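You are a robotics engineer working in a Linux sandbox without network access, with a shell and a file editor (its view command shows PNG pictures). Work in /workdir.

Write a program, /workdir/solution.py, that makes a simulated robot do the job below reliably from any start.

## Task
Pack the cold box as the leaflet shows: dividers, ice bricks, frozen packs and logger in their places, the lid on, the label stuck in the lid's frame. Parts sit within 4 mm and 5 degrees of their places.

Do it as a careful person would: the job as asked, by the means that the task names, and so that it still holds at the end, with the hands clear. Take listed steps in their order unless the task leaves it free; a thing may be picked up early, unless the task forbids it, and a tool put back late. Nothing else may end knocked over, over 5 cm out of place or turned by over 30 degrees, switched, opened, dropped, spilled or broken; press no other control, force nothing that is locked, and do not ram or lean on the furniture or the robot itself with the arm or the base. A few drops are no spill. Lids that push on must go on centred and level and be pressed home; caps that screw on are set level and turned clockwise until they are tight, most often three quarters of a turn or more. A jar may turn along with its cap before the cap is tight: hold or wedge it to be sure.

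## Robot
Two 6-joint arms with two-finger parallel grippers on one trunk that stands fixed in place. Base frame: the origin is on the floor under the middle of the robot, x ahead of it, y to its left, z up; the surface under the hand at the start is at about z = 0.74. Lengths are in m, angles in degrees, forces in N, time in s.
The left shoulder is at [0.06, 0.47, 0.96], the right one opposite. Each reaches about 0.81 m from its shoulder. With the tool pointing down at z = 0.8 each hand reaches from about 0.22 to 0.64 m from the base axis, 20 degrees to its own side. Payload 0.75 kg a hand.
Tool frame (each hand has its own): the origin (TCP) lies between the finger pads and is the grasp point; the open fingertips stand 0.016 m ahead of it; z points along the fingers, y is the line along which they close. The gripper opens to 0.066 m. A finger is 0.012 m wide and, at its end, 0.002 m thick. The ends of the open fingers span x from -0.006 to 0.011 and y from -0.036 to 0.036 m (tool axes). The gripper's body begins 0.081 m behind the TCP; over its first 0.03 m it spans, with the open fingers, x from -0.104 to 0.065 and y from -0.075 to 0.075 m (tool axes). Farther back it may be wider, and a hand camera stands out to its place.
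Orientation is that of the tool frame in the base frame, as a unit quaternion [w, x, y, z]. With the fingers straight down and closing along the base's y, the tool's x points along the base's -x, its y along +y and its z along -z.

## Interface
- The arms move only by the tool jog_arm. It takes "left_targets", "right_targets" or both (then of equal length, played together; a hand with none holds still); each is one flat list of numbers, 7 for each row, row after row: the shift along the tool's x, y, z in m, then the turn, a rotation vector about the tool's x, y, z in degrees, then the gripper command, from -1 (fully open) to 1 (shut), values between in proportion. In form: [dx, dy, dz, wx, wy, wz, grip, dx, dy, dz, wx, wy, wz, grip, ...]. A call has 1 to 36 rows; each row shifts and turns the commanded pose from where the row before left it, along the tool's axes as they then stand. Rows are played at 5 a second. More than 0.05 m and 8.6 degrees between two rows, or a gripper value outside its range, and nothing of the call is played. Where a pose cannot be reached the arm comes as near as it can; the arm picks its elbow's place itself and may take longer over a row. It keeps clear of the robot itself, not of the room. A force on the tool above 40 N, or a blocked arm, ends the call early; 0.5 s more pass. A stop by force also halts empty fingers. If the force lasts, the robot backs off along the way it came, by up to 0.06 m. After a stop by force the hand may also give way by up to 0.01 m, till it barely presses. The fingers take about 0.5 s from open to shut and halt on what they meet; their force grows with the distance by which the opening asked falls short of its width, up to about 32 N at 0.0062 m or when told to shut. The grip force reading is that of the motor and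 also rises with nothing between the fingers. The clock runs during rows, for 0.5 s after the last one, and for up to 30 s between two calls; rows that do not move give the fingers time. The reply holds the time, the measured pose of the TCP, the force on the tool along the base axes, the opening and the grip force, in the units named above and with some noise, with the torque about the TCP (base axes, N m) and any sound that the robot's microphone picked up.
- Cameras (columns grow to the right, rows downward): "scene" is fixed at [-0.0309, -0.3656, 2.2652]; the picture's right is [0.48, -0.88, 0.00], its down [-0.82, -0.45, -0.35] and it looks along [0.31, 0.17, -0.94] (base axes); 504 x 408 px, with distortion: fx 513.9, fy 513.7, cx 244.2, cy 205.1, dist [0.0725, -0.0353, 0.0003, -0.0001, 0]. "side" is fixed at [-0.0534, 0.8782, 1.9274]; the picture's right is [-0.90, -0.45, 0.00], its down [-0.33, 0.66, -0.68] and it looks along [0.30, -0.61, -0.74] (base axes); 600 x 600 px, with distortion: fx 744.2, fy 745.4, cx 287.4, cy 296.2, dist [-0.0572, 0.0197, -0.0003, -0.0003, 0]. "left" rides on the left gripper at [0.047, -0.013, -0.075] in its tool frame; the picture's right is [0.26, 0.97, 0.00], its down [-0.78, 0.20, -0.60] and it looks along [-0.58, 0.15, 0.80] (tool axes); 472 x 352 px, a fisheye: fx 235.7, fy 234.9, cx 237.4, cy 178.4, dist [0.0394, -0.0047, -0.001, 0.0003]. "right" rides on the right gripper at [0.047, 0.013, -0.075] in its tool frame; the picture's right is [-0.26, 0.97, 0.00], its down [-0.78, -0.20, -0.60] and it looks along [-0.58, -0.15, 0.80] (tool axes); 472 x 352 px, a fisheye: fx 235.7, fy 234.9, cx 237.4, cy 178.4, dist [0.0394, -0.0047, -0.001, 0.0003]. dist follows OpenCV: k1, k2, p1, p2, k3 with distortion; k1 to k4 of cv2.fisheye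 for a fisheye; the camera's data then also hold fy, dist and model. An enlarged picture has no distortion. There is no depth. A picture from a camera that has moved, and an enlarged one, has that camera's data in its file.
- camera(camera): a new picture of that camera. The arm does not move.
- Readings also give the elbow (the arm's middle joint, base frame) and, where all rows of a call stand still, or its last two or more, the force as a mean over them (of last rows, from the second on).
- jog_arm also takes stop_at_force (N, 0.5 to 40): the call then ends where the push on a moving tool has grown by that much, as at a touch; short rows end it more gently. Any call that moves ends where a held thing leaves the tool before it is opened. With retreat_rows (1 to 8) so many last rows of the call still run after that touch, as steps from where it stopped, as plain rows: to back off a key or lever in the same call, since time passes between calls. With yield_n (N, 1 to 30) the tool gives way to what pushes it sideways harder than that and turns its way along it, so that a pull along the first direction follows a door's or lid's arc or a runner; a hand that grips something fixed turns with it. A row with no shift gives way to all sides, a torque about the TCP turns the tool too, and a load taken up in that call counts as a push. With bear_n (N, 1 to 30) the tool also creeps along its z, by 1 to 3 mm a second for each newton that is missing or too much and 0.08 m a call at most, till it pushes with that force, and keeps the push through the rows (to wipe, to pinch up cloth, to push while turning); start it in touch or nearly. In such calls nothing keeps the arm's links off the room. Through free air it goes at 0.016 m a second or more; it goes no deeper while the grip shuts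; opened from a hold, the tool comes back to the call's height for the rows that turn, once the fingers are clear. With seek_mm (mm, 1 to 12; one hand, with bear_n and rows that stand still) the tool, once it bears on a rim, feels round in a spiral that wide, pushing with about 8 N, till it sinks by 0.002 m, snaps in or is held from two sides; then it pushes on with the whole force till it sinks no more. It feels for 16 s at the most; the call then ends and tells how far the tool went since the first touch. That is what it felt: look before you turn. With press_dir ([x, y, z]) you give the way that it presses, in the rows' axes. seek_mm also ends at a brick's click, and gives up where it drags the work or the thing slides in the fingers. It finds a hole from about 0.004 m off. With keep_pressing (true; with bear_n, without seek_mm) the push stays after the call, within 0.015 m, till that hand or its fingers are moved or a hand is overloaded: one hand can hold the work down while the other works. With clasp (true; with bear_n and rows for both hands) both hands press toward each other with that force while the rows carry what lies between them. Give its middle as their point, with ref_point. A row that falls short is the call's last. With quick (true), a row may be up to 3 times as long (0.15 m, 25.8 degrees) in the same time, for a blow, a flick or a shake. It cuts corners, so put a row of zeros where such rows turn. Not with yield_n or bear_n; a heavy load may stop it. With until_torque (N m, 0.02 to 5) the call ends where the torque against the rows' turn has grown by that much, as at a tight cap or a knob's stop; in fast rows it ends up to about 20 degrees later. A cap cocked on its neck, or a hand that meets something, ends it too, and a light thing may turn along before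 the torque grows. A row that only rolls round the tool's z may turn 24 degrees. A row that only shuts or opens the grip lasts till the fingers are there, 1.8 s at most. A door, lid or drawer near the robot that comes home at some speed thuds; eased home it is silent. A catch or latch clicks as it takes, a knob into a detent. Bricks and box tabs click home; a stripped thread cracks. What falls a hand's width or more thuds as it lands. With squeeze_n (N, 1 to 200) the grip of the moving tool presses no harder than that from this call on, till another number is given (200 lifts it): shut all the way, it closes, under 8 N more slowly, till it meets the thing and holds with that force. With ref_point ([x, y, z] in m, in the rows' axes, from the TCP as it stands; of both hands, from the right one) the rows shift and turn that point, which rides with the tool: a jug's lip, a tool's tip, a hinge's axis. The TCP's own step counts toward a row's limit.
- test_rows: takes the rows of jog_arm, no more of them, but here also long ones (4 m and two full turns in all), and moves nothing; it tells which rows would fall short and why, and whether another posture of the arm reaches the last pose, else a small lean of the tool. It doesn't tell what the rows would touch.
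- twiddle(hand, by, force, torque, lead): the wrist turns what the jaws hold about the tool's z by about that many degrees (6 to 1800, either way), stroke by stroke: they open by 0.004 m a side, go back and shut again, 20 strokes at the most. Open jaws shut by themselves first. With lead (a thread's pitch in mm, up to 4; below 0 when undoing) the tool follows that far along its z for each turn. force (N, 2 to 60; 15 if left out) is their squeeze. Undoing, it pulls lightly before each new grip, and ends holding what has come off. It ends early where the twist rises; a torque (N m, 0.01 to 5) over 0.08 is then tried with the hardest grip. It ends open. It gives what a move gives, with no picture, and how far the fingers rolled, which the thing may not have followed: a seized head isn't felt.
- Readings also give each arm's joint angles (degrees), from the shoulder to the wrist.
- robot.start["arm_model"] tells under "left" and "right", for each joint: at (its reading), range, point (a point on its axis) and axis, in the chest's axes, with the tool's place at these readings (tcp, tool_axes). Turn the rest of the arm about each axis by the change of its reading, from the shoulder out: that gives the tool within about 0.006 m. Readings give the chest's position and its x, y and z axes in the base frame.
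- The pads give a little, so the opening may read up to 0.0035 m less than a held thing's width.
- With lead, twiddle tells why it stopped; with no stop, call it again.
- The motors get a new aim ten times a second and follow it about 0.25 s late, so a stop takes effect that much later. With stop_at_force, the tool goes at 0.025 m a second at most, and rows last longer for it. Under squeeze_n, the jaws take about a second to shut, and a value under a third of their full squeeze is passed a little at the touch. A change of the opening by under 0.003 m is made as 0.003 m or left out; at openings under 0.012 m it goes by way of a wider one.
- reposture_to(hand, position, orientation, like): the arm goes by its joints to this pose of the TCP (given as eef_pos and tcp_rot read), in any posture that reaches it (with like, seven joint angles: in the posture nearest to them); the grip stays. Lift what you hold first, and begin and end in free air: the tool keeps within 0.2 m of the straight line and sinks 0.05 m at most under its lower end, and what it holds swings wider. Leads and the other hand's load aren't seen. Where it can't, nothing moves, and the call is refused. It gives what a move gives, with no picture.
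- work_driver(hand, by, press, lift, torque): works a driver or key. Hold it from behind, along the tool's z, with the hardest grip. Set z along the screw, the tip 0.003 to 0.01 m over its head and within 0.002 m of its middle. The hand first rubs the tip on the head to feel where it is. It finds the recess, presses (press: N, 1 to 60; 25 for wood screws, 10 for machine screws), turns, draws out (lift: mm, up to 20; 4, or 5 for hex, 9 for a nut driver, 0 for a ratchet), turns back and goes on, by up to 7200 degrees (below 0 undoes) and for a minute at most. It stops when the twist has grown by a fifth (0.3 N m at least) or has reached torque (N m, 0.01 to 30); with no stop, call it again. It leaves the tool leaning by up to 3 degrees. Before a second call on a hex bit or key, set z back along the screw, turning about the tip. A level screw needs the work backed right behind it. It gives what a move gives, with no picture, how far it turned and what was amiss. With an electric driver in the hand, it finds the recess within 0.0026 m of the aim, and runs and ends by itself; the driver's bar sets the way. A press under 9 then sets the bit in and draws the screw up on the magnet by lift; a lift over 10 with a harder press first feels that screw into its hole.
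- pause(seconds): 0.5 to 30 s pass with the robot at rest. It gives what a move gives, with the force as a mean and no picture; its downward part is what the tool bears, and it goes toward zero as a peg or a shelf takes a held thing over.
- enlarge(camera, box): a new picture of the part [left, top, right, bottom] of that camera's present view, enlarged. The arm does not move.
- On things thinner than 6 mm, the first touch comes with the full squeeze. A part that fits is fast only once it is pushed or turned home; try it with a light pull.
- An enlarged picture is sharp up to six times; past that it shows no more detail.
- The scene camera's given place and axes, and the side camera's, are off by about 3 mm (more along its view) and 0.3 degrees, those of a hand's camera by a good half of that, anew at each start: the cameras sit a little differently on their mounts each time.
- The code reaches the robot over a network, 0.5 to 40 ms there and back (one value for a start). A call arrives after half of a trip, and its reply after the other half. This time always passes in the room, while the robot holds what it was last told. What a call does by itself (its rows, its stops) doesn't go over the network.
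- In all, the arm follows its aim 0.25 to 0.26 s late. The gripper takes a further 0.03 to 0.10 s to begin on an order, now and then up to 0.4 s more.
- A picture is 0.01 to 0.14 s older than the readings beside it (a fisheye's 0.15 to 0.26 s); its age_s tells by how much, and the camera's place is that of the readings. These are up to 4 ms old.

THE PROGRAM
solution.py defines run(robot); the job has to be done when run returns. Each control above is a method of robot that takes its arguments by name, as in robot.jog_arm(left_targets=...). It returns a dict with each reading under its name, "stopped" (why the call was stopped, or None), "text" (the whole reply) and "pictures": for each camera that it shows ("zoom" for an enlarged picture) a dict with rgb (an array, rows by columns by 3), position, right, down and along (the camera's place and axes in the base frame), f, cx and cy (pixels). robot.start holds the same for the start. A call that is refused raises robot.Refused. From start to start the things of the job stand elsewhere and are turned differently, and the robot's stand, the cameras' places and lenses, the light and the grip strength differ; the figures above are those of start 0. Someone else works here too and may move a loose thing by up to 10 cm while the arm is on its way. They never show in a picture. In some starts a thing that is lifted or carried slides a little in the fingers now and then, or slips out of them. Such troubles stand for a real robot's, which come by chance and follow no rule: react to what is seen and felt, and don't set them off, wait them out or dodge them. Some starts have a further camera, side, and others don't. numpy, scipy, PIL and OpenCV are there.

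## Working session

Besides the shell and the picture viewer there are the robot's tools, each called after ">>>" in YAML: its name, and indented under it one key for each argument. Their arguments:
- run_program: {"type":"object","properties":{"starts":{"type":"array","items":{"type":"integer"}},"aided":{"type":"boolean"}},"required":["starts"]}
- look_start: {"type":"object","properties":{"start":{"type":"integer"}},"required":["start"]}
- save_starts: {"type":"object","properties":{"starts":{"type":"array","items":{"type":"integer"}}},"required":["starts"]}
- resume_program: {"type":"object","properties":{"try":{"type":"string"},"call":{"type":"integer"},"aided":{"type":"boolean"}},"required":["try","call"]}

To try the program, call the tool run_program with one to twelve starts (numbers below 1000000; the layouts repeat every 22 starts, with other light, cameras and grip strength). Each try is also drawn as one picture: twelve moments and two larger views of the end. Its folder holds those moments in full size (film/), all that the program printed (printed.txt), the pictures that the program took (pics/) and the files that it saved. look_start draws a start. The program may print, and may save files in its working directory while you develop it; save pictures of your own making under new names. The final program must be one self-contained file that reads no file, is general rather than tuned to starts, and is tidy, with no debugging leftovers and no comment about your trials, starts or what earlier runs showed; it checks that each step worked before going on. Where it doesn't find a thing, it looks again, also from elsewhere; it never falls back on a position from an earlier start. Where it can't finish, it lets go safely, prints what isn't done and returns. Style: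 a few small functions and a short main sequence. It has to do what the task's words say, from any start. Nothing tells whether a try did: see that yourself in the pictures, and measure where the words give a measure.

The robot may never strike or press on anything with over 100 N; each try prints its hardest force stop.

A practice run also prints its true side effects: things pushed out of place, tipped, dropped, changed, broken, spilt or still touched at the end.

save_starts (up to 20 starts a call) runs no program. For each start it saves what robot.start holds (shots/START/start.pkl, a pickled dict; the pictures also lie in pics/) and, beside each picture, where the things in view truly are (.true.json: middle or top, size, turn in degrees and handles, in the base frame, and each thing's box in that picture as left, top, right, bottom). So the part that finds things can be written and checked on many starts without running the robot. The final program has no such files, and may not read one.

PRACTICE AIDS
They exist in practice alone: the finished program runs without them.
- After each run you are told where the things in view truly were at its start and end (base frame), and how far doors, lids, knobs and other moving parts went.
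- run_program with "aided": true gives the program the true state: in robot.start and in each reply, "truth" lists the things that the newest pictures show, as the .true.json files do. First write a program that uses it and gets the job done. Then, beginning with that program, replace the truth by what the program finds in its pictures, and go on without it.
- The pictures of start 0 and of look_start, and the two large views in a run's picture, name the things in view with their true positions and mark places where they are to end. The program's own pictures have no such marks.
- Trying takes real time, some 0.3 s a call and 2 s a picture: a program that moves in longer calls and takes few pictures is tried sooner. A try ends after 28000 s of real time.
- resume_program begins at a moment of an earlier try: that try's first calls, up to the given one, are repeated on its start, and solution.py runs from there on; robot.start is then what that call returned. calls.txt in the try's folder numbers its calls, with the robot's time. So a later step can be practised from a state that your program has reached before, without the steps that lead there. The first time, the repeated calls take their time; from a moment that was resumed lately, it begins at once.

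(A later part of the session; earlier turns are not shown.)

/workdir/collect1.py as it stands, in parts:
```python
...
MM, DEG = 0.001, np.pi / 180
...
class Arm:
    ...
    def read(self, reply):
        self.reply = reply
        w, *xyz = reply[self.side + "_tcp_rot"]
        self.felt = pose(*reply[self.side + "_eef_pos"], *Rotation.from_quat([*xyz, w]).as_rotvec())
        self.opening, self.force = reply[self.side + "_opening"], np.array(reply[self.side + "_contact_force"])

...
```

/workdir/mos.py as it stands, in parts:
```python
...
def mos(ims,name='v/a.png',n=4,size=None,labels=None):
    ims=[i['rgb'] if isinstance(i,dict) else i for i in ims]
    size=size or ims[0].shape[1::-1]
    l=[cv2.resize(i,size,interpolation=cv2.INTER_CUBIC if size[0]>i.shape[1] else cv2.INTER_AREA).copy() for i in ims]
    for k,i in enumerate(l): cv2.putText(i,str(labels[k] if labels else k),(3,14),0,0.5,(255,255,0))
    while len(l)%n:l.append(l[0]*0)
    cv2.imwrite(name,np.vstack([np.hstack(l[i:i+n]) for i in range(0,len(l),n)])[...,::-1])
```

```bash
cd /workdir && for f in devtail.py exp1.py collect1.py dev.py mos.py cam.py; do echo "#### $f"; cat $f; done; ls runs
```

```text
#### devtail.py


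import pickle, time
np.set_printoptions(precision=3, suppress=True, linewidth=250)
U = np.array([MM] * 3 + [DEG] * 3)
LOG = []
_f = open("log.txt", "w")
def log(*a):
    print(*a, file=_f, flush=True)
def keep(p, **k):
    d = dict(p, **k); d["png"] = cv2.imencode(".png", d.pop("rgb"))[1]; LOG.append(d)
def truth(d, n):
    return [t for t in d.get("truth") or [] if n in t["name"]]
#### exp1.py
def zoom(robot, middle, half, cam="scene", tag=""):
    wide = View(robot.start["pictures"][cam])
    at = wide.project(np.array(middle)); w = half / norm(middle - wide.pose[:3, 3]) * wide.data["f"] * wide.size / wide.size[1]
    box = np.r_[np.maximum(at - w, 0), np.minimum(at + w, wide.size)]
    d = robot.enlarge(camera=cam, box=[int(v) for v in box]); keep(d["pictures"]["zoom"], tag=tag, cam=cam, truth=d.get("truth"))
    return View(d["pictures"]["zoom"])
def hpic(a, tag, box=None):
    d = a.robot.enlarge(camera=a.side, box=box) if box else a.robot.camera(camera=a.side)
    p = d["pictures"]["zoom" if box else a.side]; keep(p, tag=tag, cam=a.side, felt=a.felt, op=a.opening, q=a.reply[a.side + "_joint angles"], truth=d.get("truth")); return View(p)
def run(robot):
    try: main(robot)
    finally: pickle.dump(LOG, open("log.pkl", "wb"))
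#### collect1.py
from itertools import product

import cv2
import numpy as np
from scipy.spatial import ConvexHull
from scipy.spatial.transform import Rotation

MM, DEG = 0.001, np.pi / 180


# ---------------------------------------------------------------- poses

def pose(x=0.0, y=0.0, z=0.0, rx=0.0, ry=0.0, rz=0.0):
    """The 4 x 4 pose of a shift and a rotation vector."""
    out = np.eye(4)
    out[:3, :3] = cv2.Rodrigues(np.array([rx, ry, rz], float))[0]
    out[:3, 3] = x, y, z
    return out


def six(T):
    """The shift and the rotation vector of a pose."""
    return np.r_[T[:3, 3], Rotation.from_matrix(T[:3, :3]).as_rotvec()]


def apply(T, points):
    return np.asarray(points, float) @ T[:3, :3].T + T[:3, 3]


def nudged(T, step):
    """T shifted along, and turned in its place about, the base's axes."""
    out = pose(0, 0, 0, *step[3:]) @ T
    out[:3, 3] = T[:3, 3] + step[:3]
    return out


def gap(T, goal):
    """The step that nudges T to the goal."""
    return np.r_[goal[:3, 3] - T[:3, 3], six(goal @ inv(T))[3:]]


def heading(T):
    return np.arctan2(-T[0, 1], T[1, 1])


inv, norm = np.linalg.inv, np.linalg.norm


# ---------------------------------------------------------------- pictures and edge fitting

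class View:
    """A picture with its lens and the pose of its camera."""

    def __init__(self, picture):
        self.data = picture
        self.pose = np.eye(4)
        self.pose[:3] = np.column_stack([picture[k] for k in ("right", "down", "along", "position")])
        self.pose = pose(*six(self.pose))
        self.size = np.array(picture["rgb"].shape[1::-1])
        self.log = np.log(cv2.GaussianBlur(picture["rgb"].astype(np.float32), (0, 0), 0.6) + 10)
        if picture.get("model") == "fisheye":
            rows, columns = np.indices(self.log.shape[:2])
            self.log[np.hypot(columns - picture["cx"], rows - picture["cy"]) > 1.09 * picture["f"]] = np.nan

    def pixels(self, points):
        """Where points that are given in the camera's frame show in the picture."""
        c, (x, y, z) = self.data, np.moveaxis(points, -1, 0)
        if c.get("model") == "fisheye":
            radius = np.hypot(x, y) + 1e-12
            angle = np.arctan2(radius, z)
            scale = angle * np.polyval([*c["dist"][::-1], 1], np.minimum(angle, 1.5) ** 2) / radius
        else:
            scale = 1 / np.maximum(z, 1e-6)
            if c.get("model") == "radial":
                scale = scale * np.polyval([c["dist"][1], c["dist"][0], 1], (x * x + y * y) * scale ** 2)
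        return np.stack([c["f"] * x * scale + c["cx"], c.get("fy", c["f"]) * y * scale + c["cy"]], -1)

    def project(self, points):
        return self.pixels(apply(inv(self.pose), points))


def sample(image, pixels):
    """The image at a grid of pixel positions; not a number outside it."""
    grid = np.clip(pixels, -9, 9999).astype(np.float32)
    return cv2.remap(image, grid[..., 0], grid[..., 1], cv2.INTER_LINEAR, borderValue=(np.nan,) * 3)


def edge_hits(view, pixels, normals, contrast, reach):
    """The four clearest edges across each model point: their offsets in pixels and strengths from 0 to 1."""
    offsets = np.arange(-reach - 2, reach + 3)
    line = pixels[:, None] + offsets[:, None] * normals[:, None]
    along = normals[:, None, ::-1] * [1.5, -1.5]
    profile = np.mean([sample(view.log, line + k * along) for k in (-1, 0, 1)], 0)
    slope = profile[:, 2:] - profile[:, :-2]
    signed = np.einsum("nmc,nc->nm", slope, contrast[:, :3])
    rise = np.nan_to_num(np.maximum(signed, 0) + contrast[:, 3:] * norm(slope, axis=2))
    before, at, after = rise[:, :-2], rise[:, 1:-1], rise[:, 2:]
    strength = np.where((at > before) & (at >= after), at ** 2 / (at ** 2 + 0.06 ** 2), 0)
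    offset = offsets[2:-2] + np.clip((after - before) / np.maximum(4 * at - 2 * before - 2 * after, 1e-6), -0.5, 0.5)
    best = np.argsort(-strength, 1)[:, :4]
    return np.take_along_axis(offset, best, 1), np.take_along_axis(strength, best, 1)


def settle(slopes, offset, strength, weight, here, tries, fine):
    """The change of the unknowns (in units of their spread) that best lays the model points on edges."""
    count = len(here)
    starts = np.random.default_rng(0).normal(size=(tries, count)) * 1.3 - here
    starts[0] = 0

    def pull(steps, width):
        miss = offset - (steps @ slopes.T)[..., None]
        return miss, strength * np.exp(-0.5 * (miss / width) ** 2)

    def merit(steps, width):
        return pull(steps, width)[1].max(2) @ weight - 0.5 * ((here + steps) ** 2).sum(1)

    width = max(fine, 0.4 * np.median(norm(slopes, axis=1))) if tries > 1 else 1.5 * fine
    steps = starts[np.argsort(-merit(starts, width))[:40]]
    for width in np.geomspace(width, fine, 14):
        miss, near = pull(steps, width)
        trust = weight / (near.sum(2) + 0.3) / fine ** 2
        normal = (slopes.T * (trust * near.sum(2))[:, None]) @ slopes + np.eye(count)
        push = (trust * (near * miss).sum(2)) @ slopes - here - steps
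        steps = steps + np.linalg.solve(normal, push[..., None])[..., 0]
    best = np.argmax(merit(steps, fine))
    return steps[best], inv(normal[best])


def fit(view, things, place, spread, blockers=(), tries=1500, fine=0.8):
    """Lays the edges of things on a picture.

    place(unknowns) sets the poses of the camera and the things; spread is how far each unknown may be
    off. Gives the unknowns, their covariance and, for each thing, the share of its edge points in view
    that were found and their number.
    """
    spread = np.diag(spread) if np.ndim(spread) == 1 else spread
    here = np.zeros(len(spread))

    def shown(unknowns, aside=0):
        place(spread @ unknowns)
        points = [e[:, :3] + bool(aside) * 0.2 * MM * e[:, aside:aside + 3] for e in edges]
        return view.project(np.concatenate([apply(t.pose, p) for t, p in zip(things, points)]))

    for starts in (tries, 1, 1):
        place(spread @ here)
        edges = [t.outline(view, [*things, *blockers]) for t in things]
        owner = np.repeat(np.arange(len(things)), [len(e) for e in edges])
        if len(owner) < 8:
            return spread @ here, spread @ spread.T, [(0.0, 0)] * len(things)
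        pixels = shown(here)
        tangent, inward = shown(here, 3) - pixels, shown(here, 6) - pixels
        normals = tangent[:, ::-1] * [1, -1] / (norm(tangent, axis=1)[:, None] + 1e-12)
        normals *= np.where((normals * inward).sum(1) < 0, -1, 1)[:, None]
        moves = np.array([shown(here + 0.01 * unit) - pixels for unit in np.eye(len(here))])
        slopes = (moves * normals).sum(2).T / 0.01
        reach = int(np.clip(3 * np.percentile(norm(slopes, axis=1), 80), 5, 60)) if starts > 1 else int(5 * fine)
        offset, strength = edge_hits(view, pixels, normals, np.concatenate(edges)[:, 9:13], reach)
        weight = 0.5 * np.minimum(1, 4 * norm(tangent, axis=1)) * np.array([t.weight for t in things])[owner]
        step, covariance = settle(slopes, offset, strength, weight, here, starts, fine)
        here = here + step
    place(spread @ here)
    found = ((abs(offset - (slopes @ step)[:, None]) < 1.8 * fine) & (strength > 0.3)).any(1)
    view.marks = getattr(view, "marks", []) + [(shown(here), found)]  # DEV
    hits = np.bincount(owner, found, len(things))
    return spread @ here, spread @ covariance @ spread.T, [(h / max(len(e), 1), h) for h, e in zip(hits, edges)]


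def search(view, things, arrange, middle, span, turns, cell=2 * MM):
    """The pose near the middle at which the things, set by arrange(pose), best match the picture."""
    reach, margin = round(span / cell), round(0.24 / cell)
    ticks = np.arange(-2 * (reach + margin), 2 * (reach + margin) + 1) * cell / 2
    plane = np.stack([*np.meshgrid(ticks, ticks), np.zeros((len(ticks),) * 2)], -1) + middle
    flat = cv2.GaussianBlur(sample(view.log, view.project(plane)), (0, 0), 1.0)
    slope = np.nan_to_num([cv2.Sobel(flat, -1, 1 - k, k) / 2 for k in (0, 1)])
    eye, maps, best = view.pose[:3, 3], {}, (-1, None)

    def cells(points):
        return (eye + (points - eye) * ((middle[2] - eye[2]) / (points[:, 2:] - eye[2])) - middle)[:, :2] / cell

    def strength(sector, *contrast):
        across = slope[0] * np.float32(np.cos(sector * np.pi / 12)) + slope[1] * np.float32(np.sin(sector * np.pi / 12))
        square = (across ** 2).sum(2)
        rise = np.maximum(across @ np.float32(contrast[:3]), 0) + np.float32(contrast[3]) * np.sqrt(square)
        rise *= (square / ((slope ** 2).sum((0, 3)) + 1e-9)) ** 3
        return cv2.GaussianBlur(cv2.dilate(rise ** 2 / (rise ** 2 + 0.1 ** 2), None), (0, 0), 1.0)[::2, ::2].copy()

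    for turn in turns:
        arrange(pose(*middle, rz=turn))
        score, count = np.zeros((2 * reach + 1,) * 2, np.float32), 0
        for thing in things:
            edges = thing.outline(view, things)
            at, ahead, inside = (cells(apply(thing.pose, edges[:, :3] + k * MM)) for k in (0, edges[:, 3:6], edges[:, 6:9]))
            normals = (ahead - at)[:, ::-1] * [1, -1]
            normals *= np.where((normals * (inside - at)).sum(1) < 0, -1, 1)[:, None]
            for (i, j), normal, edge in zip(np.clip(at.round().astype(int) + margin, 0, 2 * margin), normals, edges):
                key = (round(np.arctan2(normal[1], normal[0]) * 12 / np.pi) % 24, *edge[9:13])
                if key not in maps:
                    maps[key] = strength(*key)
                score += maps[key][j:j + 2 * reach + 1, i:i + 2 * reach + 1]
            count += len(edges)
        _, top, _, (i, j) = cv2.minMaxLoc(score / max(count, 1))
        if top > best[0]:
            best = top, pose(*(middle + np.array([i - reach, j - reach, 0]) * cell), rz=turn)
    return best[1]


# ---------------------------------------------------------------- the things and their edges

TABLE, RIM, FLOOR = 0.740, 0.905, 0.765
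GROOVES = np.array([109, 71, 33, 3, -35, -73]) * MM

# How the inner side of an edge differs from the outer: in log red, green and blue, and in any way.
BRIGHT, DARK, ANY = (0.33, 0.33, 0.33, 0), (-0.33, -0.33, -0.33, 0), (0, 0, 0, 0.5)
WARM, BLUE = (1, 0, -1, 0), (-0.7, 0, 0.7, 0)


def line(a, b, inward, contrast, faces=(0,) * 6, radius=0.0, pitch=4 * MM):
    """Points along an edge: place, tangent, inward direction, contrast, normals of the faces beside it, radius."""
    a, b = np.array(a, float), np.array(b, float)
    count = max(1, round(norm(b - a) / pitch))
    rest = np.r_[(b - a) / norm(b - a), inward, contrast, faces, radius]
    return [np.r_[a + (b - a) * (i + 0.5) / count, rest] for i in range(count)]


def rectangle(half_x, half_y, z, contrast, x=0.0, y=0.0):
    out = []
    for s in (-1, 1):
        out += line((x + s * half_x, y - half_y, z), (x + s * half_x, y + half_y, z), (-s, 0, 0), contrast)
        out += line((x - half_x, y + s * half_y, z), (x + half_x, y + s * half_y, z), (0, -s, 0), contrast)
    return out


def prism(profile, half, contrast, radius=0.0, y=0.0):
    """The edges and the corners of an anticlockwise (x, z) profile drawn out along y, grown by the radius."""
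    edges, across = [], np.array([0, 1.0, 0])
    ring = np.array([(x, y, z) for x, z in profile])
    normals = np.cross(across, np.roll(ring, -1, 0) - ring)
    normals /= norm(normals, axis=1)[:, None]
    for a, b, normal, before in zip(ring, np.roll(ring, -1, 0), normals, np.roll(normals, 1, 0)):
        edges += line(a - half * across, a + half * across, -normal - before, contrast, (*normal, *before), radius)
        for side in (across, -across):
            edges += line(a + half * side, b + half * side, -normal - side, contrast, (*normal, *side), radius)
    grown = radius * np.r_[np.eye(3), -np.eye(3)]
    return edges, [a + s * half * across + g for a in ring for s in (-1, 1) for g in grown]


def block(half_x, half_y, top, bottom, contrast, radius, y=0.0):
    x, high, low = half_x - radius, top - radius, bottom + radius
    return prism([(-x, low), (x, low), (x, high), (-x, high)], half_y - radius, contrast, radius, y)


def corners(a, b):
    return list(product(*zip(a, b)))


class Thing:
    """Something with a pose, edges to find it by and convex solids that hide what lies behind it.

    Its frame lies in the middle of its top, with z up.
    """

    def __init__(self, name, edges, solids, weight=1.0):
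        self.name, self.pose, self.weight = name, np.eye(4), weight
        self.edges = np.array(edges).reshape(-1, 20)
        self.solids = [np.unique(ConvexHull(s).equations.round(6), axis=0) + [0, 0, 0, 0.2 * MM] for s in solids]

    def hides(self, eye, points):
        start = apply(inv(self.pose), eye)
        rays = apply(inv(self.pose), points) - start
        out = np.zeros(len(points), bool)
        for planes in self.solids:
            speed = rays @ planes[:, :3].T + 1e-12
            cuts = -(planes[:, :3] @ start + planes[:, 3]) / speed
            enters, leaves = np.where(speed < 0, cuts, 0).max(1), np.where(speed > 0, cuts, 1).min(1)
            out |= enters < leaves
        return out

    def outline(self, view, blockers):
        """The edge points that the view shows; an edge between two faces counts where it is a silhouette."""
        eye = view.pose[:3, 3]
        rays = apply(inv(self.pose), eye) - self.edges[:, :3]
        lift = self.edges[:, 19]
        keep = ((rays * self.edges[:, 13:16]).sum(1) - lift) * ((rays * self.edges[:, 16:19]).sum(1) - lift) <= 0
        edges, rays = self.edges[keep], rays[keep]
        tangent, radius = edges[:, 3:6], edges[:, 19:]
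        rays -= tangent * (rays * tangent).sum(1)[:, None]
        far = norm(rays, axis=1)[:, None] + 1e-9
        aside = np.cross(rays, tangent) / far
        aside *= -np.sign((aside * edges[:, 6:9]).sum(1))[:, None]
< truncated lines 318-330 >
... -0.003, DARK)
    edges += rectangle(0.025, 0.011, shelf - 0.003, DARK, y=-0.119)
    solids = [corners((-0.1, -0.159, -0.162), (0.1, 0.159, floor)), corners((-0.1, -0.137, floor), (0.1, -0.101, shelf - 0.003))]
    wall = [(0, floor), (0, -0.003), (0.003, 0), (0.022, 0), (0.022, floor)]
    for s in (-1, 1):
        solids.append([(s * (0.078 + out), y, z) for out, z in wall for y in (-0.159, 0.159)])
        solids.append([(x, s * (0.137 + out), z) for out, z in wall for x in (-0.1, 0.1)])
        for y in GROOVES:
            edges += line((s * 0.084, y - 0.004, 0), (s * 0.084, y + 0.004, 0), (-s, 0, 0), DARK)
            for t in (-1, 1):
                edges += line((s * 0.081, y + t * 0.005, 0), (s * 0.084, y + t * 0.005, 0), (0, -t, 0), DARK)
                edges += line((s * 0.078, y + t * 0.0025, -0.01), (s * 0.078, y + t * 0.0025, floor + 0.01), (0, -t, 0), DARK, pitch=0.01)
    return Thing("box", edges, solids)


def make_divider():
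    x, cut, low = 0.0825, 0.005, -0.110
    profile = [(cut - x, low), (x - cut, low), (x, low + cut), (x, -cut), (x - cut, 0), (cut - x, 0), (-x, -cut), (-x, low + cut)]
    edges, solid = prism(profile, 0.002, WARM)
    return Thing("divider", edges + rectangle(x - cut, 0.002, 0, BRIGHT), [solid])


def make_brick():
    edges, solid = block(0.075, 0.011, 0, -0.122, BLUE, 0.004)
    return Thing("brick", edges, [solid])


def make_logger():
    edges, solid = block(0.023, 0.009, 0, -0.085, WARM, 0.003)
    return Thing("logger", edges, [solid])


def make_finger(side, g=np.zeros(8)):
    """A finger in the tool's frame as it stands when shut."""
    tip = np.array([(0.0055 + g[0], 0, 0.016), (-0.0055 - g[0], 0, 0.016), (0.0055 + g[0], 0.0015 + g[1], 0.016)]) * [1, side, 1]
    root = np.array([(0.02 + g[2], 0.004 + g[3], -0.024), (-0.02 + g[4], 0.004 + g[3], -0.024), (0.016 + g[5], 0.02 + g[6], -0.024)]) * [1, side, 1]
    n = lambda a, b, i, k: line(a, b, i, DARK, pitch=norm(np.array(a) - b) / k)
    edges = n(tip[0], tip[1], (0, 0, -1), 6) + n(tip[1], root[1], (1, 0, 0), 14) + n(tip[2], root[2], (0, -side, 0), 14)
    base = corners((-0.029, side * 0.006, -0.038), (0.029, side * 0.027, -0.07))
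    return Thing("finger", edges, [[*tip, *root, *base]])


# ---------------------------------------------------------------- the arms

OPEN, STRETCH = 0.066, 0.600


def tool(x, y, z, pitch, yaw=0.0):
    """The tool's pose with its fingers down, leant forward by pitch and turned by yaw."""
    return pose(x, y, z, rz=yaw) @ pose(ry=np.pi - pitch)


class Arm:
    """One arm. It learns from its camera how far the true pose lies from the reading, and leads each
    joint by its friction."""

    def __init__(self, robot, side):
        self.robot, self.side, self.sign = robot, side, 1 if side == "left" else -1
        self.shoulder = np.add(robot.start["chest position"], robot.start["arm_model"][side]["point"][1])
        self.read(robot.start)
        self.aim, self.asked = self.felt, OPEN
        self.mount = inv(self.felt) @ View(robot.start["pictures"][side]).pose
        self.fingers = [make_finger(1), make_finger(-1)]
        self.error = np.zeros(22)
        self.doubt = np.diag(np.r_[[2 * DEG] * 6, [1.5 * DEG] * 4, [5 * MM] * 3, [0.4 * DEG] * 3, [3 * MM] * 3, [1 * DEG] * 3] ** 2)
        self.local = np.zeros(6)
        self.bias, self.friction = np.zeros(6), np.ones(6)

    def read(self, reply):
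        self.reply = reply
        w, *xyz = reply[self.side + "_tcp_rot"]
        self.felt = pose(*reply[self.side + "_eef_pos"], *Rotation.from_quat([*xyz, w]).as_rotvec())
        self.opening, self.force = reply[self.side + "_opening"], np.array(reply[self.side + "_contact_force"])

    def stretch(self, T):
        return norm(apply(T, (0, 0, -0.2)) - self.shoulder)

    def jacobian(self, T):
        """How each joint moves the tool at this pose."""
        wrist, span = apply(T, (0, 0, -0.2)), self.stretch(T)
        out = (wrist - self.shoulder) / span
        hinge = np.cross((0, 0, 1), out) / norm(out[:2])
        along = (0.306 ** 2 - 0.3 ** 2 + span ** 2) / (2 * span)
        elbow = self.shoulder + along * out + np.sqrt(max(0.306 ** 2 - along ** 2, 1e-4)) * np.cross(out, hinge)
        forearm = (wrist - elbow) / norm(wrist - elbow)
        bend = np.cross(forearm, T[:3, 2])
        axes = np.array([(0, 0, 1), hinge, hinge, forearm, bend / (norm(bend) + 1e-9), T[:3, 2]])
        origins = np.array([self.shoulder, self.shoulder, elbow, wrist, wrist, wrist])
        return np.c_[np.cross(axes, T[:3, 3] - origins), axes].T

    def error_terms(self, T):
        """How the tool is moved by joint offsets, sag, a misplaced base and a misplaced hand."""
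        joints = self.jacobian(T)
        base = np.eye(6)
        base[:3, 3:] = np.cross(np.eye(3), T[:3, 3] - (0.4, 0, 0.9)).T
        return np.c_[joints, (joints * joints[2] / 0.3)[:, 1:5], base, np.kron(np.eye(2), T[:3, :3])]

    def offset(self, T):
        return self.error_terms(T) @ self.error + self.local

    @property
    def pose(self):
        return nudged(self.felt, self.offset(self.felt))

    def reading_for(self, goal):
        guess = goal
        for _ in range(3):
            guess = nudged(goal, -self.offset(guess))
        return guess

    def joint_gap(self, T, goal):
        joints, scale = self.jacobian(T), np.array([1, 1, 1, 0.04, 0.04, 0.04])
        return np.linalg.solve(joints.T * scale @ joints + 1e-5 * np.eye(6), joints.T * scale @ gap(T, goal))

    def dead_band(self, T):
        """How far each joint's aim has to lead before the joint follows."""
        lever = norm((apply(T, (0, 0, -0.2)) - self.shoulder)[:2])
        return np.array([0.2, 1.45 * lever, 0.46, 0.15, 0.15, 0.25]) * DEG * self.friction

    def learn_friction(self, moved):
        lead, band = self.joint_gap(self.felt, self.aim), self.dead_band(self.felt)
        slid = np.sign(moved) * (abs(moved) > np.array([0.05, 0.08, 0.1, 0.2, 0.2, 0.2]) * DEG)
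        self.bias = np.where(slid, lead - slid * band, np.clip(self.bias, lead - band, lead + band)).clip(-2 * DEG, 2 * DEG)

    def play(self, aims, **options):
        """Plays one call of aims; gives the reason if it was stopped."""
        rows = []
        for aim in aims:
            step = six(inv(self.aim) @ aim)
            rows += [*step[:3], *step[3:] / DEG, 1 - 2 * self.asked / OPEN]
            self.aim = aim
        self.read(self.robot.jog_arm(**{self.side + "_targets": [float(v) for v in rows]}, **options))
        if self.reply["stopped"] or norm(gap(self.felt, self.aim)[:3]) > 0.05:
            log("STOP", self.side, self.reply["stopped"], gap(self.felt, self.aim) / U)  # DEV
            self.aim = self.felt
        return self.reply["stopped"]

    def move(self, *goals, speed=0.15, learn=True, **options):
        """Goes in straight lines through the true poses given; gives the reason if it was stopped."""
        path = [self.felt]
        for goal in goals:
            start = path[-1]
            step = gap(start, self.reading_for(goal))
            count = int(np.ceil(1.3 * max(norm(step[:3]) / (0.2 * speed), norm(step[3:]) / (6.5 * DEG))))
            for share in np.linspace(0, 1, count + 1)[1:]:
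                T = nudged(start, step * (share - 0.3 * np.sin(2 * np.pi * share) / (2 * np.pi)))
                T[:3, 3] -= (apply(T, (0, 0, -0.2)) - self.shoulder) * max(0, 1 - STRETCH / self.stretch(T))
                path.append(T)
        aims = []
        for before, T in zip(path, path[1:]):
            way = self.joint_gap(before, T)
            aims.append(nudged(T, self.jacobian(T) @ (self.bias + self.dead_band(T) * np.tanh(way / (0.05 * DEG)))))
        aims.append(aims[-1])
        for first in range(0, len(aims), 36):
            if self.play(aims[first:first + 36], **options):
                return self.reply["stopped"]
        if learn:
            self.learn_friction(self.joint_gap(path[max(0, len(path) - 3)], self.felt))
        log(" mv", self.side[0], self.reply["t"], np.round(self.pose[:3, 3], 3), "miss", np.round(gap(goals[-1], self.pose) / U, 1), "F", self.force, "b", np.round(self.bias / DEG, 2), self.opening)  # DEV

    def settle(self, goal, within=0.8 * MM, tries=5):
        """Corrects the pose till it is that near to the goal."""
        for _ in range(tries):
            if norm(gap(self.pose, goal) * [1, 1, 0.4, 0.12, 0.12, 0.12]) < within:
                break
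            self.move(goal, speed=0.03)

    def grip(self, opening, rows=4, **options):
        self.asked = opening
        self.play([self.aim] * rows, **options)
        log(" grip", self.side[0], self.opening, self.reply[self.side + "_grasp_force"])  # DEV


import pickle, time
np.set_printoptions(precision=3, suppress=True, linewidth=250)
U = np.array([MM] * 3 + [DEG] * 3)
LOG = []
_f = open("log.txt", "w")
def log(*a):
    print(*a, file=_f, flush=True)
def keep(p, **k):
    d = dict(p, **k); d["png"] = cv2.imencode(".png", d.pop("rgb"))[1]; LOG.append(d)
def truth(d, n):
    return [t for t in d.get("truth") or [] if n in t["name"]]
def zoom(robot, middle, half, cam="scene", tag=""):
    wide = View(robot.start["pictures"][cam])
    at = wide.project(np.array(middle)); w = half / norm(middle - wide.pose[:3, 3]) * wide.data["f"] * wide.size / wide.size[1]
    box = np.r_[np.maximum(at - w, 0), np.minimum(at + w, wide.size)]
    d = robot.enlarge(camera=cam, box=[int(v) for v in box]); keep(d["pictures"]["zoom"], tag=tag, cam=cam, truth=d.get("truth"))
    return View(d["pictures"]["zoom"])
def hpic(a, tag, box=None):
    d = a.robot.enlarge(camera=a.side, box=box) if box else a.robot.camera(camera=a.side)
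    p = d["pictures"]["zoom" if box else a.side]; keep(p, tag=tag, cam=a.side, felt=a.felt, op=a.opening, q=a.reply[a.side + "_joint angles"], truth=d.get("truth")); return View(p)
def run(robot):
    try: main(robot)
    finally: pickle.dump(LOG, open("log.pkl", "wb"))
def main(robot):
    L, R = Arm(robot, "left"), Arm(robot, "right")
    for a in (L, R): a.move(tool(0.17, 0.17 * a.sign, 1.03, 40 * DEG))
    v = zoom(robot, np.array([0.52, 0, 0.85]), 0.3, tag="mid")
    zoom(robot, np.array([0.5, 0.32, 0.82]), 0.28, tag="lft"); zoom(robot, np.array([0.48, -0.34, 0.82]), 0.26, tag="rgt")
    box = make_box()
    def arr(T): box.pose = T
    B = search(v, [box], arr, np.array([0.41, 0, RIM]), 0.08, np.arange(-12, 12.1, 1.5) * DEG); log("box", six(B) / U)
    zoom(robot, B[:3, 3] - (0, 0, 0.03), 0.18, tag="box"); zoom(robot, B[:3, 3] - (0, 0, 0.03), 0.19, "side", tag="boxs")
    for n, h in (("divider", 0.15), ("brick", 0.13), ("pack", 0.15), ("logger", 0.09), ("lid", 0.18), ("label", 0.1)):
        c = np.mean([t["centre"] for t in truth(robot.start, n)], 0); zoom(robot, c, h, tag=n)
        if n == "pack": zoom(robot, c, h, "side", tag="packs")
    for a in (L, R):
        s = a.sign
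        a.move(B @ tool(-0.03, 0.05 * s, 0.08, 30 * DEG)); hpic(a, "cal"); hpic(a, "fing", [118, 60, 354, 236])
        a.grip(0.03); hpic(a, "fing", [118, 60, 354, 236]); a.asked = OPEN
        for g in (tool(-0.02, 0.12 * s, 0.10, 5 * DEG), tool(-0.02, -0.02 * s, 0.11, 45 * DEG), tool(0, 0.05 * s, 0.11, 40 * DEG, -80 * s * DEG), tool(-0.03, 0.1 * s, 0.1, 25 * DEG, 25 * s * DEG)):
            a.move(B @ g); a.settle(B @ g); hpic(a, "cal")
        for n in (("pack", "brick") if s > 0 else ("divider", "logger")):
            ts = truth(robot.start, n)
            for t in (ts[0], ts[-1])[:len(ts)]:
                T = pose(*t["centre"][:2], t["foot_top_z"][1], rz=(t["yaw"] + 90) * DEG)
                g = T @ tool(-0.02, 0, 0.97 - T[2, 3], 35 * DEG); a.move(g); a.settle(g); hpic(a, n)
                if n != "logger":
                    a.move(T @ tool(-0.02, 0, 0.06, 35 * DEG)); a.settle(T @ tool(-0.02, 0, 0.06, 35 * DEG)); hpic(a, n); a.move(g)
        a.move(tool(0.4, 0.2 * a.sign, 1.03, 40 * DEG), tool(0.17, 0.17 * a.sign, 1.03, 40 * DEG))
#### dev.py
import glob,pickle,json,time,sys,os
from mos import mos
for f in sorted(glob.glob('/workdir/src/*.py')): exec(compile(open(f).read(),f,'exec'))
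np.set_printoptions(precision=4,suppress=True,linewidth=200)
U=np.array([MM]*3+[DEG]*3)
def draw(v,k=2,marks=None):
    im=cv2.resize(v.data['rgb'] if hasattr(v,'data') else v,None,fx=k,fy=k,interpolation=cv2.INTER_CUBIC).copy()
    for px,f in (marks if marks is not None else getattr(v,'marks',[])[-1:]):
        for p,g in zip(px,f): cv2.circle(im,tuple(np.round(((np.clip(p,-99,9999)+0.5)*k-0.5)*16).astype(int).tolist()),14,(0,255,0) if g else (255,0,0),-1,cv2.LINE_AA,4)
    return im
def log(*a): print(*a)
def load(r):
    d=sorted(glob.glob(f'/workdir/runs/{r:03d}_*'))[0]
    z=pickle.load(open(d+'/log.pkl','rb'))
    for p in z:
        if 'png' in p: p['rgb']=cv2.imdecode(p.pop('png'),1)
    return z
def startof(r): return int(sorted(glob.glob(f'/workdir/runs/{r:03d}_*'))[0].split('start')[1].split('_')[0])
def true0(s,n): return [t for t in json.load(open(f'/workdir/shots/{s%22}/pics/000_scene.true.json'))['things'] if n in t['name']]
#### mos.py
import cv2,numpy as np
def mos(ims,name='v/a.png',n=4,size=None,labels=None):
    ims=[i['rgb'] if isinstance(i,dict) else i for i in ims]
    size=size or ims[0].shape[1::-1]
    l=[cv2.resize(i,size,interpolation=cv2.INTER_CUBIC if size[0]>i.shape[1] else cv2.INTER_AREA).copy() for i in ims]
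    for k,i in enumerate(l): cv2.putText(i,str(labels[k] if labels else k),(3,14),0,0.5,(255,255,0))
    while len(l)%n:l.append(l[0]*0)
    cv2.imwrite(name,np.vstack([np.hstack(l[i:i+n]) for i in range(0,len(l),n)])[...,::-1])
#### cam.py
import numpy as np, cv2
def axes(c): return np.array([c['right'],c['down'],c['along']],float)
def projc(c,Q):
    Q=np.atleast_2d(Q)
    m=c.get('model'); k=c.get('dist')
    if m=='fisheye':
        r=np.hypot(Q[:,0],Q[:,1])+1e-12; t=np.arctan2(r,Q[:,2]); t2=t*t
        s=t*(1+t2*(k[0]+t2*(k[1]+t2*(k[2]+t2*k[3]))))/r
        x,y=Q[:,0]*s,Q[:,1]*s
    else:
        x,y=Q[:,0]/Q[:,2],Q[:,1]/Q[:,2]
        if m=='radial':
            r2=x*x+y*y; s=1+r2*(k[0]+r2*(k[1]+r2*k[4]))
            x,y=x*s+2*k[2]*x*y+k[3]*(r2+2*x*x), y*s+k[2]*(r2+2*y*y)+2*k[3]*x*y
    return np.c_[c['f']*x+c['cx'],c.get('fy',c['f'])*y+c['cy']]
def proj(c,P): return projc(c,(np.atleast_2d(P)-c['position'])@axes(c).T)
def ray(c,u):
    d=np.array([(u[0]-c['cx'])/c['f'],(u[1]-c['cy'])/c['f'],1])@axes(c); return d/np.linalg.norm(d)
def tri(*cu):
    A=np.zeros((3,3));b=np.zeros(3)
    for c,u in cu:
        d=ray(c,u);M=np.eye(3)-np.outer(d,d);A+=M;b+=M@c['position']
    return np.linalg.solve(A,b)
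def rect(c,o,ex,ey,w,h,res):
    gx,gy=np.meshgrid((np.arange(w)-w/2)*res,(np.arange(h)-h/2)*res)
    P=np.array(o)+gx.reshape(-1,1)*np.array(ex)+gy.reshape(-1,1)*np.array(ey)
    u=proj(c,P).astype(np.float32).reshape(h,w,2)
    return cv2.remap(c['rgb'],u[...,0],u[...,1],cv2.INTER_CUBIC)
003_start8
004_start8
005_start8
006_start8
007_start1
008_start1
008_start2
009_start1
009_start2
```

View /workdir/start0/pics/000_side.png

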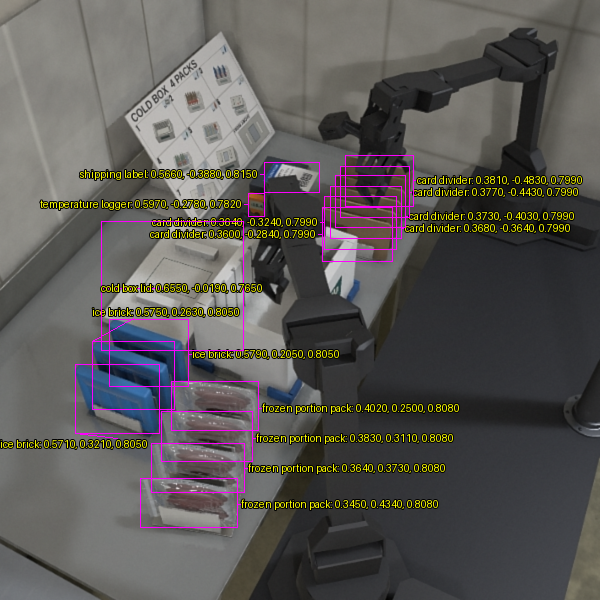

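```bash
cd /workdir && mkdir -p exps && sed -n '/^def main(robot)/,$p' collect1.py > exps/collect1.py && cat > dev.py <<'EOF'
import glob,pickle,json,time,sys,os
from mos import mos
for f in sorted(glob.glob('/workdir/src/*.py')): exec(compile(open(f).read(),f,'exec'))
np.set_printoptions(precision=2,suppress=True,linewidth=220)
U=np.array([MM]*3+[DEG]*3)
def draw(v,k=2,marks=None):
    im=cv2.resize(v.data['rgb'] if hasattr(v,'log') else v,None,fx=k,fy=k,interpolation=cv2.INTER_CUBIC).copy()
    for px,f in (marks if marks is not None else getattr(v,'marks',[])[-1:]):
        for p,g in zip(px,f): cv2.circle(im,tuple(np.round(((np.clip(p,-99,9999)+0.5)*k-0.5)*16).astype(int).tolist()),14,(0,255,0) if g else (255,0,0),-1,cv2.LINE_AA,4)
    return im
def log(*a): print(*a)
def folder(r,s=None): return sorted(glob.glob(f'/workdir/runs/{r:03d}_*' if s is None else f'/workdir/runs/{r:03d}_start{s}'))[0]
def load(r,s=None):
    z=pickle.load(open(folder(r,s)+'/log.pkl','rb'))
    for p in z:
        if 'png' in p: p['rgb']=cv2.imdecode(p.pop('png'),1)
    return z
def startof(r): return int(sorted(glob.glob(f'/workdir/runs/{r:03d}_*'))[0].split('start')[1].split('_')[0])
def true0(s,n): return [t for t in json.load(open(f'/workdir/shots/{s%22}/pics/000_scene.true.json'))['things'] if n in t['name']]
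EOF
python -c "
from dev import *
z=load(7)
print([(i,p['tag'],p['cam']) for i,p in enumerate(z)])
mos(z[:12],n=4,size=(420,340))
mos(z[12:],'v/b.png',n=5,size=(354,264),labels=list(range(12,99)))
print(z[0]['truth'])
"; cat runs/007_start1/log.txt | head -30
```

```text
[(0, 'mid', 'scene'), (1, 'lft', 'scene'), (2, 'rgt', 'scene'), (3, 'box', 'scene'), (4, 'boxs', 'side'), (5, 'divider', 'scene'), (6, 'brick', 'scene'), (7, 'pack', 'scene'), (8, 'packs', 'side'), (9, 'logger', 'scene'), (10, 'lid', 'scene'), (11, 'label', 'scene'), (12, 'cal', 'left'), (13, 'fing', 'left'), (14, 'fing', 'left'), (15, 'cal', 'left'), (16, 'cal', 'left'), (17, 'cal', 'left'), (18, 'cal', 'left'), (19, 'pack', 'left'), (20, 'pack', 'left'), (21, 'pack', 'left'), (22, 'pack', 'left'), (23, 'brick', 'left'), (24, 'brick', 'left'), (25, 'brick', 'left'), (26, 'brick', 'left'), (27, 'cal', 'right'), (28, 'fing', 'right'), (29, 'fing', 'right'), (30, 'cal', 'right'), (31, 'cal', 'right'), (32, 'cal', 'right'), (33, 'cal', 'right'), (34, 'divider', 'right'), (35, 'divider', 'right'), (36, 'divider', 'right'), (37, 'divider', 'right'), (38, 'logger', 'right')]
[{'name': 'card divider', 'centre': [0.395, -0.287, 0.799], 'size': [0.004, 0.165, 0.11], 'yaw': -81.0, 'tilt': 0, 'foot_top_z': [0.744, 0.854]}, {'name': 'card divider', 'centre': [0.402, -0.326, 0.799], 'size': [0.004, 0.165, 0.11], 'yaw': -81.0, 'tilt': 0, 'foot_top_z': [0.744, 0.854]}, {'name': 'card divider', 'centre': [0.408, -0.366, 0.799], 'size': [0.004, 0.165, 0.11], 'yaw': -81.0, 'tilt': 0, 'foot_top_z': [0.744, 0.854]}, {'name': 'card divider', 'centre': [0.414, -0.405, 0.799], 'size': [0.004, 0.165, 0.11], 'yaw': -81.0, 'tilt': 0, 'foot_top_z': [0.744, 0.854]}, {'name': 'card divider', 'centre': [0.42, -0.445, 0.799], 'size':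 [0.004, 0.165, 0.11], 'yaw': -81.0, 'tilt': 0, 'foot_top_z': [0.744, 0.854]}, {'name': 'card divider', 'centre': [0.427, -0.484, 0.799], 'size': [0.004, 0.165, 0.11], 'yaw': -81.0, 'tilt': 0, 'foot_top_z': [0.744, 0.854]}, {'name': 'ice brick', 'centre': [0.575, 0.373, 0.805], 'size': [0.022, 0.15, 0.122], 'yaw': -77.0, 'tilt': 0, 'foot_top_z': [0.744, 0.866]}, {'name': 'ice brick', 'centre': [0.588, 0.316, 0.805], 'size': [0.022, 0.15, 0.122], 'yaw': -77.0, 'tilt': 0, 'foot_top_z': [0.744, 0.866]}, {'name': 'ice brick', 'centre': [0.601, 0.26, 0.805], 'size': [0.022, 0.15, 0.122], 'yaw': -77.0, 'tilt': 0, 'foot_top_z': [0.744, 0.866]}, {'name': 'frozen portion pack', 'centre': [0.35, 0.403, 0.808], 'size': [0.128, 0.15, 0.03], 'yaw': -87.0, 'tilt': 90, 'foot_top_z': [0.744, 0.872]}, {'name': 'frozen portion pack', 'centre': [0.349, 0.339, 0.808], 'size': [0.128, 0.15, 0.03], 'yaw': -87.0, 'tilt': 90, 'foot_top_z': [0.744, 0.872]}, {'name': 'frozen portion pack', 'centre': [0.348, 0.275, 0.808], 'size': [0.128, 0.15, 0.03], 'yaw': -87.0, 'tilt': 90, 'foot_top_z': [0.744, 0.872]}, {'name': 'frozen portion pack', 'centre': [0.348, 0.211, 0.808], 'size': [0.128, 0.15, 0.03], 'yaw': -87.0, 'tilt': 90, 'foot_top_z': [0.744, 0.872]}, {'name': 'temperature logger', 'centre': [0.571, -0.296, 0.782], 'size': [0.018, 0.046, 0.085], 'yaw': -87.0, 'tilt': 0, 'foot_top_z': [0.74, 0.825]}, {'name': 'cold box lid', 'centre': [0.663, 0.037, 0.765], 'size': [0.318, 0.2, 0.05], 'yaw': -86.0, 'tilt': 0, 'foot_top_z': [0.74, 0.79]}, {'name': 'shipping label', 'centre': [0.595, -0.41, 0.815], 'size': [0.076, 0.114, 0.0], 'yaw': -89.0, 'tilt': 0, 'foot_top_z': [0.814, 0.816]}]
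 mv l 2.6 [0.17 0.17 1.03] miss [-0.5  0.1 -0.2  0.  -0.2  0.3] F [ 0.6 -9.2  1.7] b [ 0.21 -0.15  0.01 -0.18 -0.26  0.46] 0.0661
 mv r 5.1 [ 0.17  -0.171  1.03 ] miss [ 0.  -0.6 -0.3  0.1 -0.7  0.1] F [0.3 8.8 0.9] b [-0.37  0.08 -0.46  0.72  0.03 -0.59] 0.0661
box [416.  -8. 905.   0.   0.   0.]
 mv l 9.3 [0.387 0.044 0.981] miss [ 0.7  2.  -4.1  0.2  0.6  0.2] F [-6.4 11.6 -3. ] b [-0.11 -0.28 -0.38  0.26 -0.08  0.3 ] 0.0661
 grip l 0.0299 0.0
 mv l 12.6 [0.398 0.112 1.006] miss [ 2.2 -0.2  0.6 -0.1 -0.  -0.3] F [-10.4  10.2  -4. ] b [-0.31  0.84  0.16  0.33 -0.21 -0.26] 0.0661
 mv l 13.5 [0.397 0.112 1.004] miss [ 0.9 -0.4 -1.4  0.1 -0.   0.1] F [ 2.9 -2.3  3.4] b [-0.31  0.59  0.3   0.33 -0.21 -0.14] 0.0661
 mv l 14.5 [0.395 0.112 1.001] miss [-0.6  0.  -4.2  0.3  0.4 -0.1] F [ 7.3 -7.9  3.3] b [-0.31 -1.15  0.07  0.33 -0.21 -0.22] 0.0661
 mv l 15.4 [0.396 0.112 1.011] miss [ 0.2  0.4  6.2 -0.4 -0.6  0.2] F [ 2.5 -3.7 -2.2] b [-0.31 -0.53  0.23  0.08 -0.21  0.06] 0.0661
 mv l 16.5 [0.395 0.112 1.005] miss [-1.3  0.   0.4 -0.2  0.1  0.2] F [ 0.9 -1.1  4.7] b [-0.31 -0.24 -0.16  0.28  0.02  0.32] 0.0661
 mv l 17.4 [0.395 0.112 1.005] miss [-0.6 -0.4 -0.4  0.1  0.2 -0.1] F [-10.1  10.6  -4.5] b [-0.31 -0.38 -0.    0.34 -0.21  0.26] 0.0661
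 mv l 20.0 [ 0.393 -0.032  1.014] miss [-3.4 -4.4 -1.3  0.5 -0.2 -0.8] F [-6.4 17.7 -3.8] b [ 0.21 -0.94  0.66  0.15 -0.08 -0.28] 0.0661
 mv l 21.1 [ 0.397 -0.027  1.015] miss [ 1.4  0.9 -0.2  0.2  0.3  0.3] F [  7.2 -20.4   2.5] b [ 0.01 -1.33  1.47  0.48 -1.02 -0.7 ] 0.0661
 mv l 22.0 [ 0.398 -0.027  1.015] miss [ 1.6  1.4 -0.4  0.  -0.2  0. ] F [  5.6 -15.    1.6] b [-0.16 -1.07  0.84  0.27 -0.59 -0.53] 0.0661
 mv l 22.9 [ 0.395 -0.028  1.014] miss [-1.   0.4 -0.6  0.  -0.  -0.1] F [-3.7  9.3 -2.2] b [-0.07 -0.8   0.25  0.18 -0.35 -0.33] 0.0661
 mv l 23.8 [ 0.395 -0.029  1.016] miss [-1.1 -0.7  1.4 -0.2  0.1 -0.1] F [-7.7 18.6 -3.8] b [ 0.   -0.7   0.36  0.34 -0.39 -0.37] 0.0661
 mv l 24.8 [ 0.396 -0.029  1.015] miss [-0.3 -0.6  0.1 -0.1 -0.  -0. ] F [-0.5 -3.6  4.2] b [ 0.04 -0.74  0.4   0.34 -0.39 -0.37] 0.0661
 mv l 28.9 [0.416 0.045 1.015] miss [-0.3  2.6  0.4 -0.   0.1  0.6] F [-11.4   8.1  -2. ] b [-0.07 -0.19 -0.37  0.25  0.03  0.02] 0.0661
 mv l 29.8 [0.416 0.042 1.015] miss [ 0.   0.1  0.2  0.1  0.1 -0. ] F [-9.1  8.7 -3.1] b [-0.09 -0.23 -0.24  0.21 -0.17  0.11] 0.0661
 mv l 35.0 [0.386 0.091 1.005] miss [-0.3 -0.9  0.4  0.2  0.2 -0.3] F [-7.  13.1 -4.6] b [ 0.16 -0.42  0.18  0.33 -0.48 -0.37] 0.0661
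 mv l 35.9 [0.388 0.092 1.005] miss [ 2.2  0.   0.2 -0.2 -0.   0.1] F [  7.8 -12.4   2.3] b [-0.15 -0.56  0.47  0.44 -0.36 -0.45] 0.0661
 mv l 36.8 [0.385 0.093 1.004] miss [-1.1  1.1 -0.7  0.1 -0.3  0.3] F [  9.2 -13.3   1.7] b [ 0.02 -0.31 -0.16  0.07 -0.2   0.24] 0.0661
 mv l 37.7 [0.385 0.092 1.005] miss [-0.8 -0.2  0.2  0.   0.2 -0.2] F [-7.4 12.6 -3.5] b [ 0.06 -0.27 -0.14  0.23 -0.29  0.06] 0.0661
 mv l 38.6 [0.386 0.092 1.004] miss [ 0.2 -0.4 -0.5 -0.   0.2 -0. ] F [-2.4  3.5  0.5] b [-0.07 -0.67  0.67  0.38 -0.34 -0.08] 0.0661
 mv l 42.2 [0.325 0.402 0.967] miss [-5.2 -0.1 -2.7 -0.7 -0.1  0. ] F [ 5.5 -6.2  1.1] b [ 0.14  0.41 -0.58  0.76  0.16  0.26] 0.0661
 mv l 43.3 [0.33  0.404 0.97 ] miss [-0.3  1.9 -0.3  0.4  0.1  0. ] F [-5.1  4.3 -2.7] b [-0.13  0.5  -0.66  0.67 -0.02 -0.1 ] 0.0661
 mv l 44.2 [0.33 0.4  0.97] miss [-0.4 -1.7  0.4 -0.4  0.1  0.1] F [-3.2  2.2 -1.8] b [ 0.14  0.5  -0.52  0.95 -0.14  0.2 ] 0.0661
 mv l 45.1 [0.331 0.402 0.97 ] miss [ 0.6 -0.3  0.  -0.2 -0.2 -0.2] F [ 1.9 -3.3  2.6] b [-0.04  0.5  -0.6   1.13  0.28 -0.12] 0.0661
 mv l 46.0 [0.329 0.402 0.969] miss [-0.7  0.  -0.7  0.4  0.1 -0.1] F [-2.1  3.  -3.6] b [ 0.31  0.5  -0.64  0.61  0.01  0.29] 0.0661
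 mv l 47.0 [0.33  0.402 0.971] miss [ 0.5  0.2  0.8 -0.1  0.1  0.1] F [-3.2 -1.  -4.9] b [ 0.06  0.5  -0.4   1.03 -0.09 -0.16] 0.0661
```

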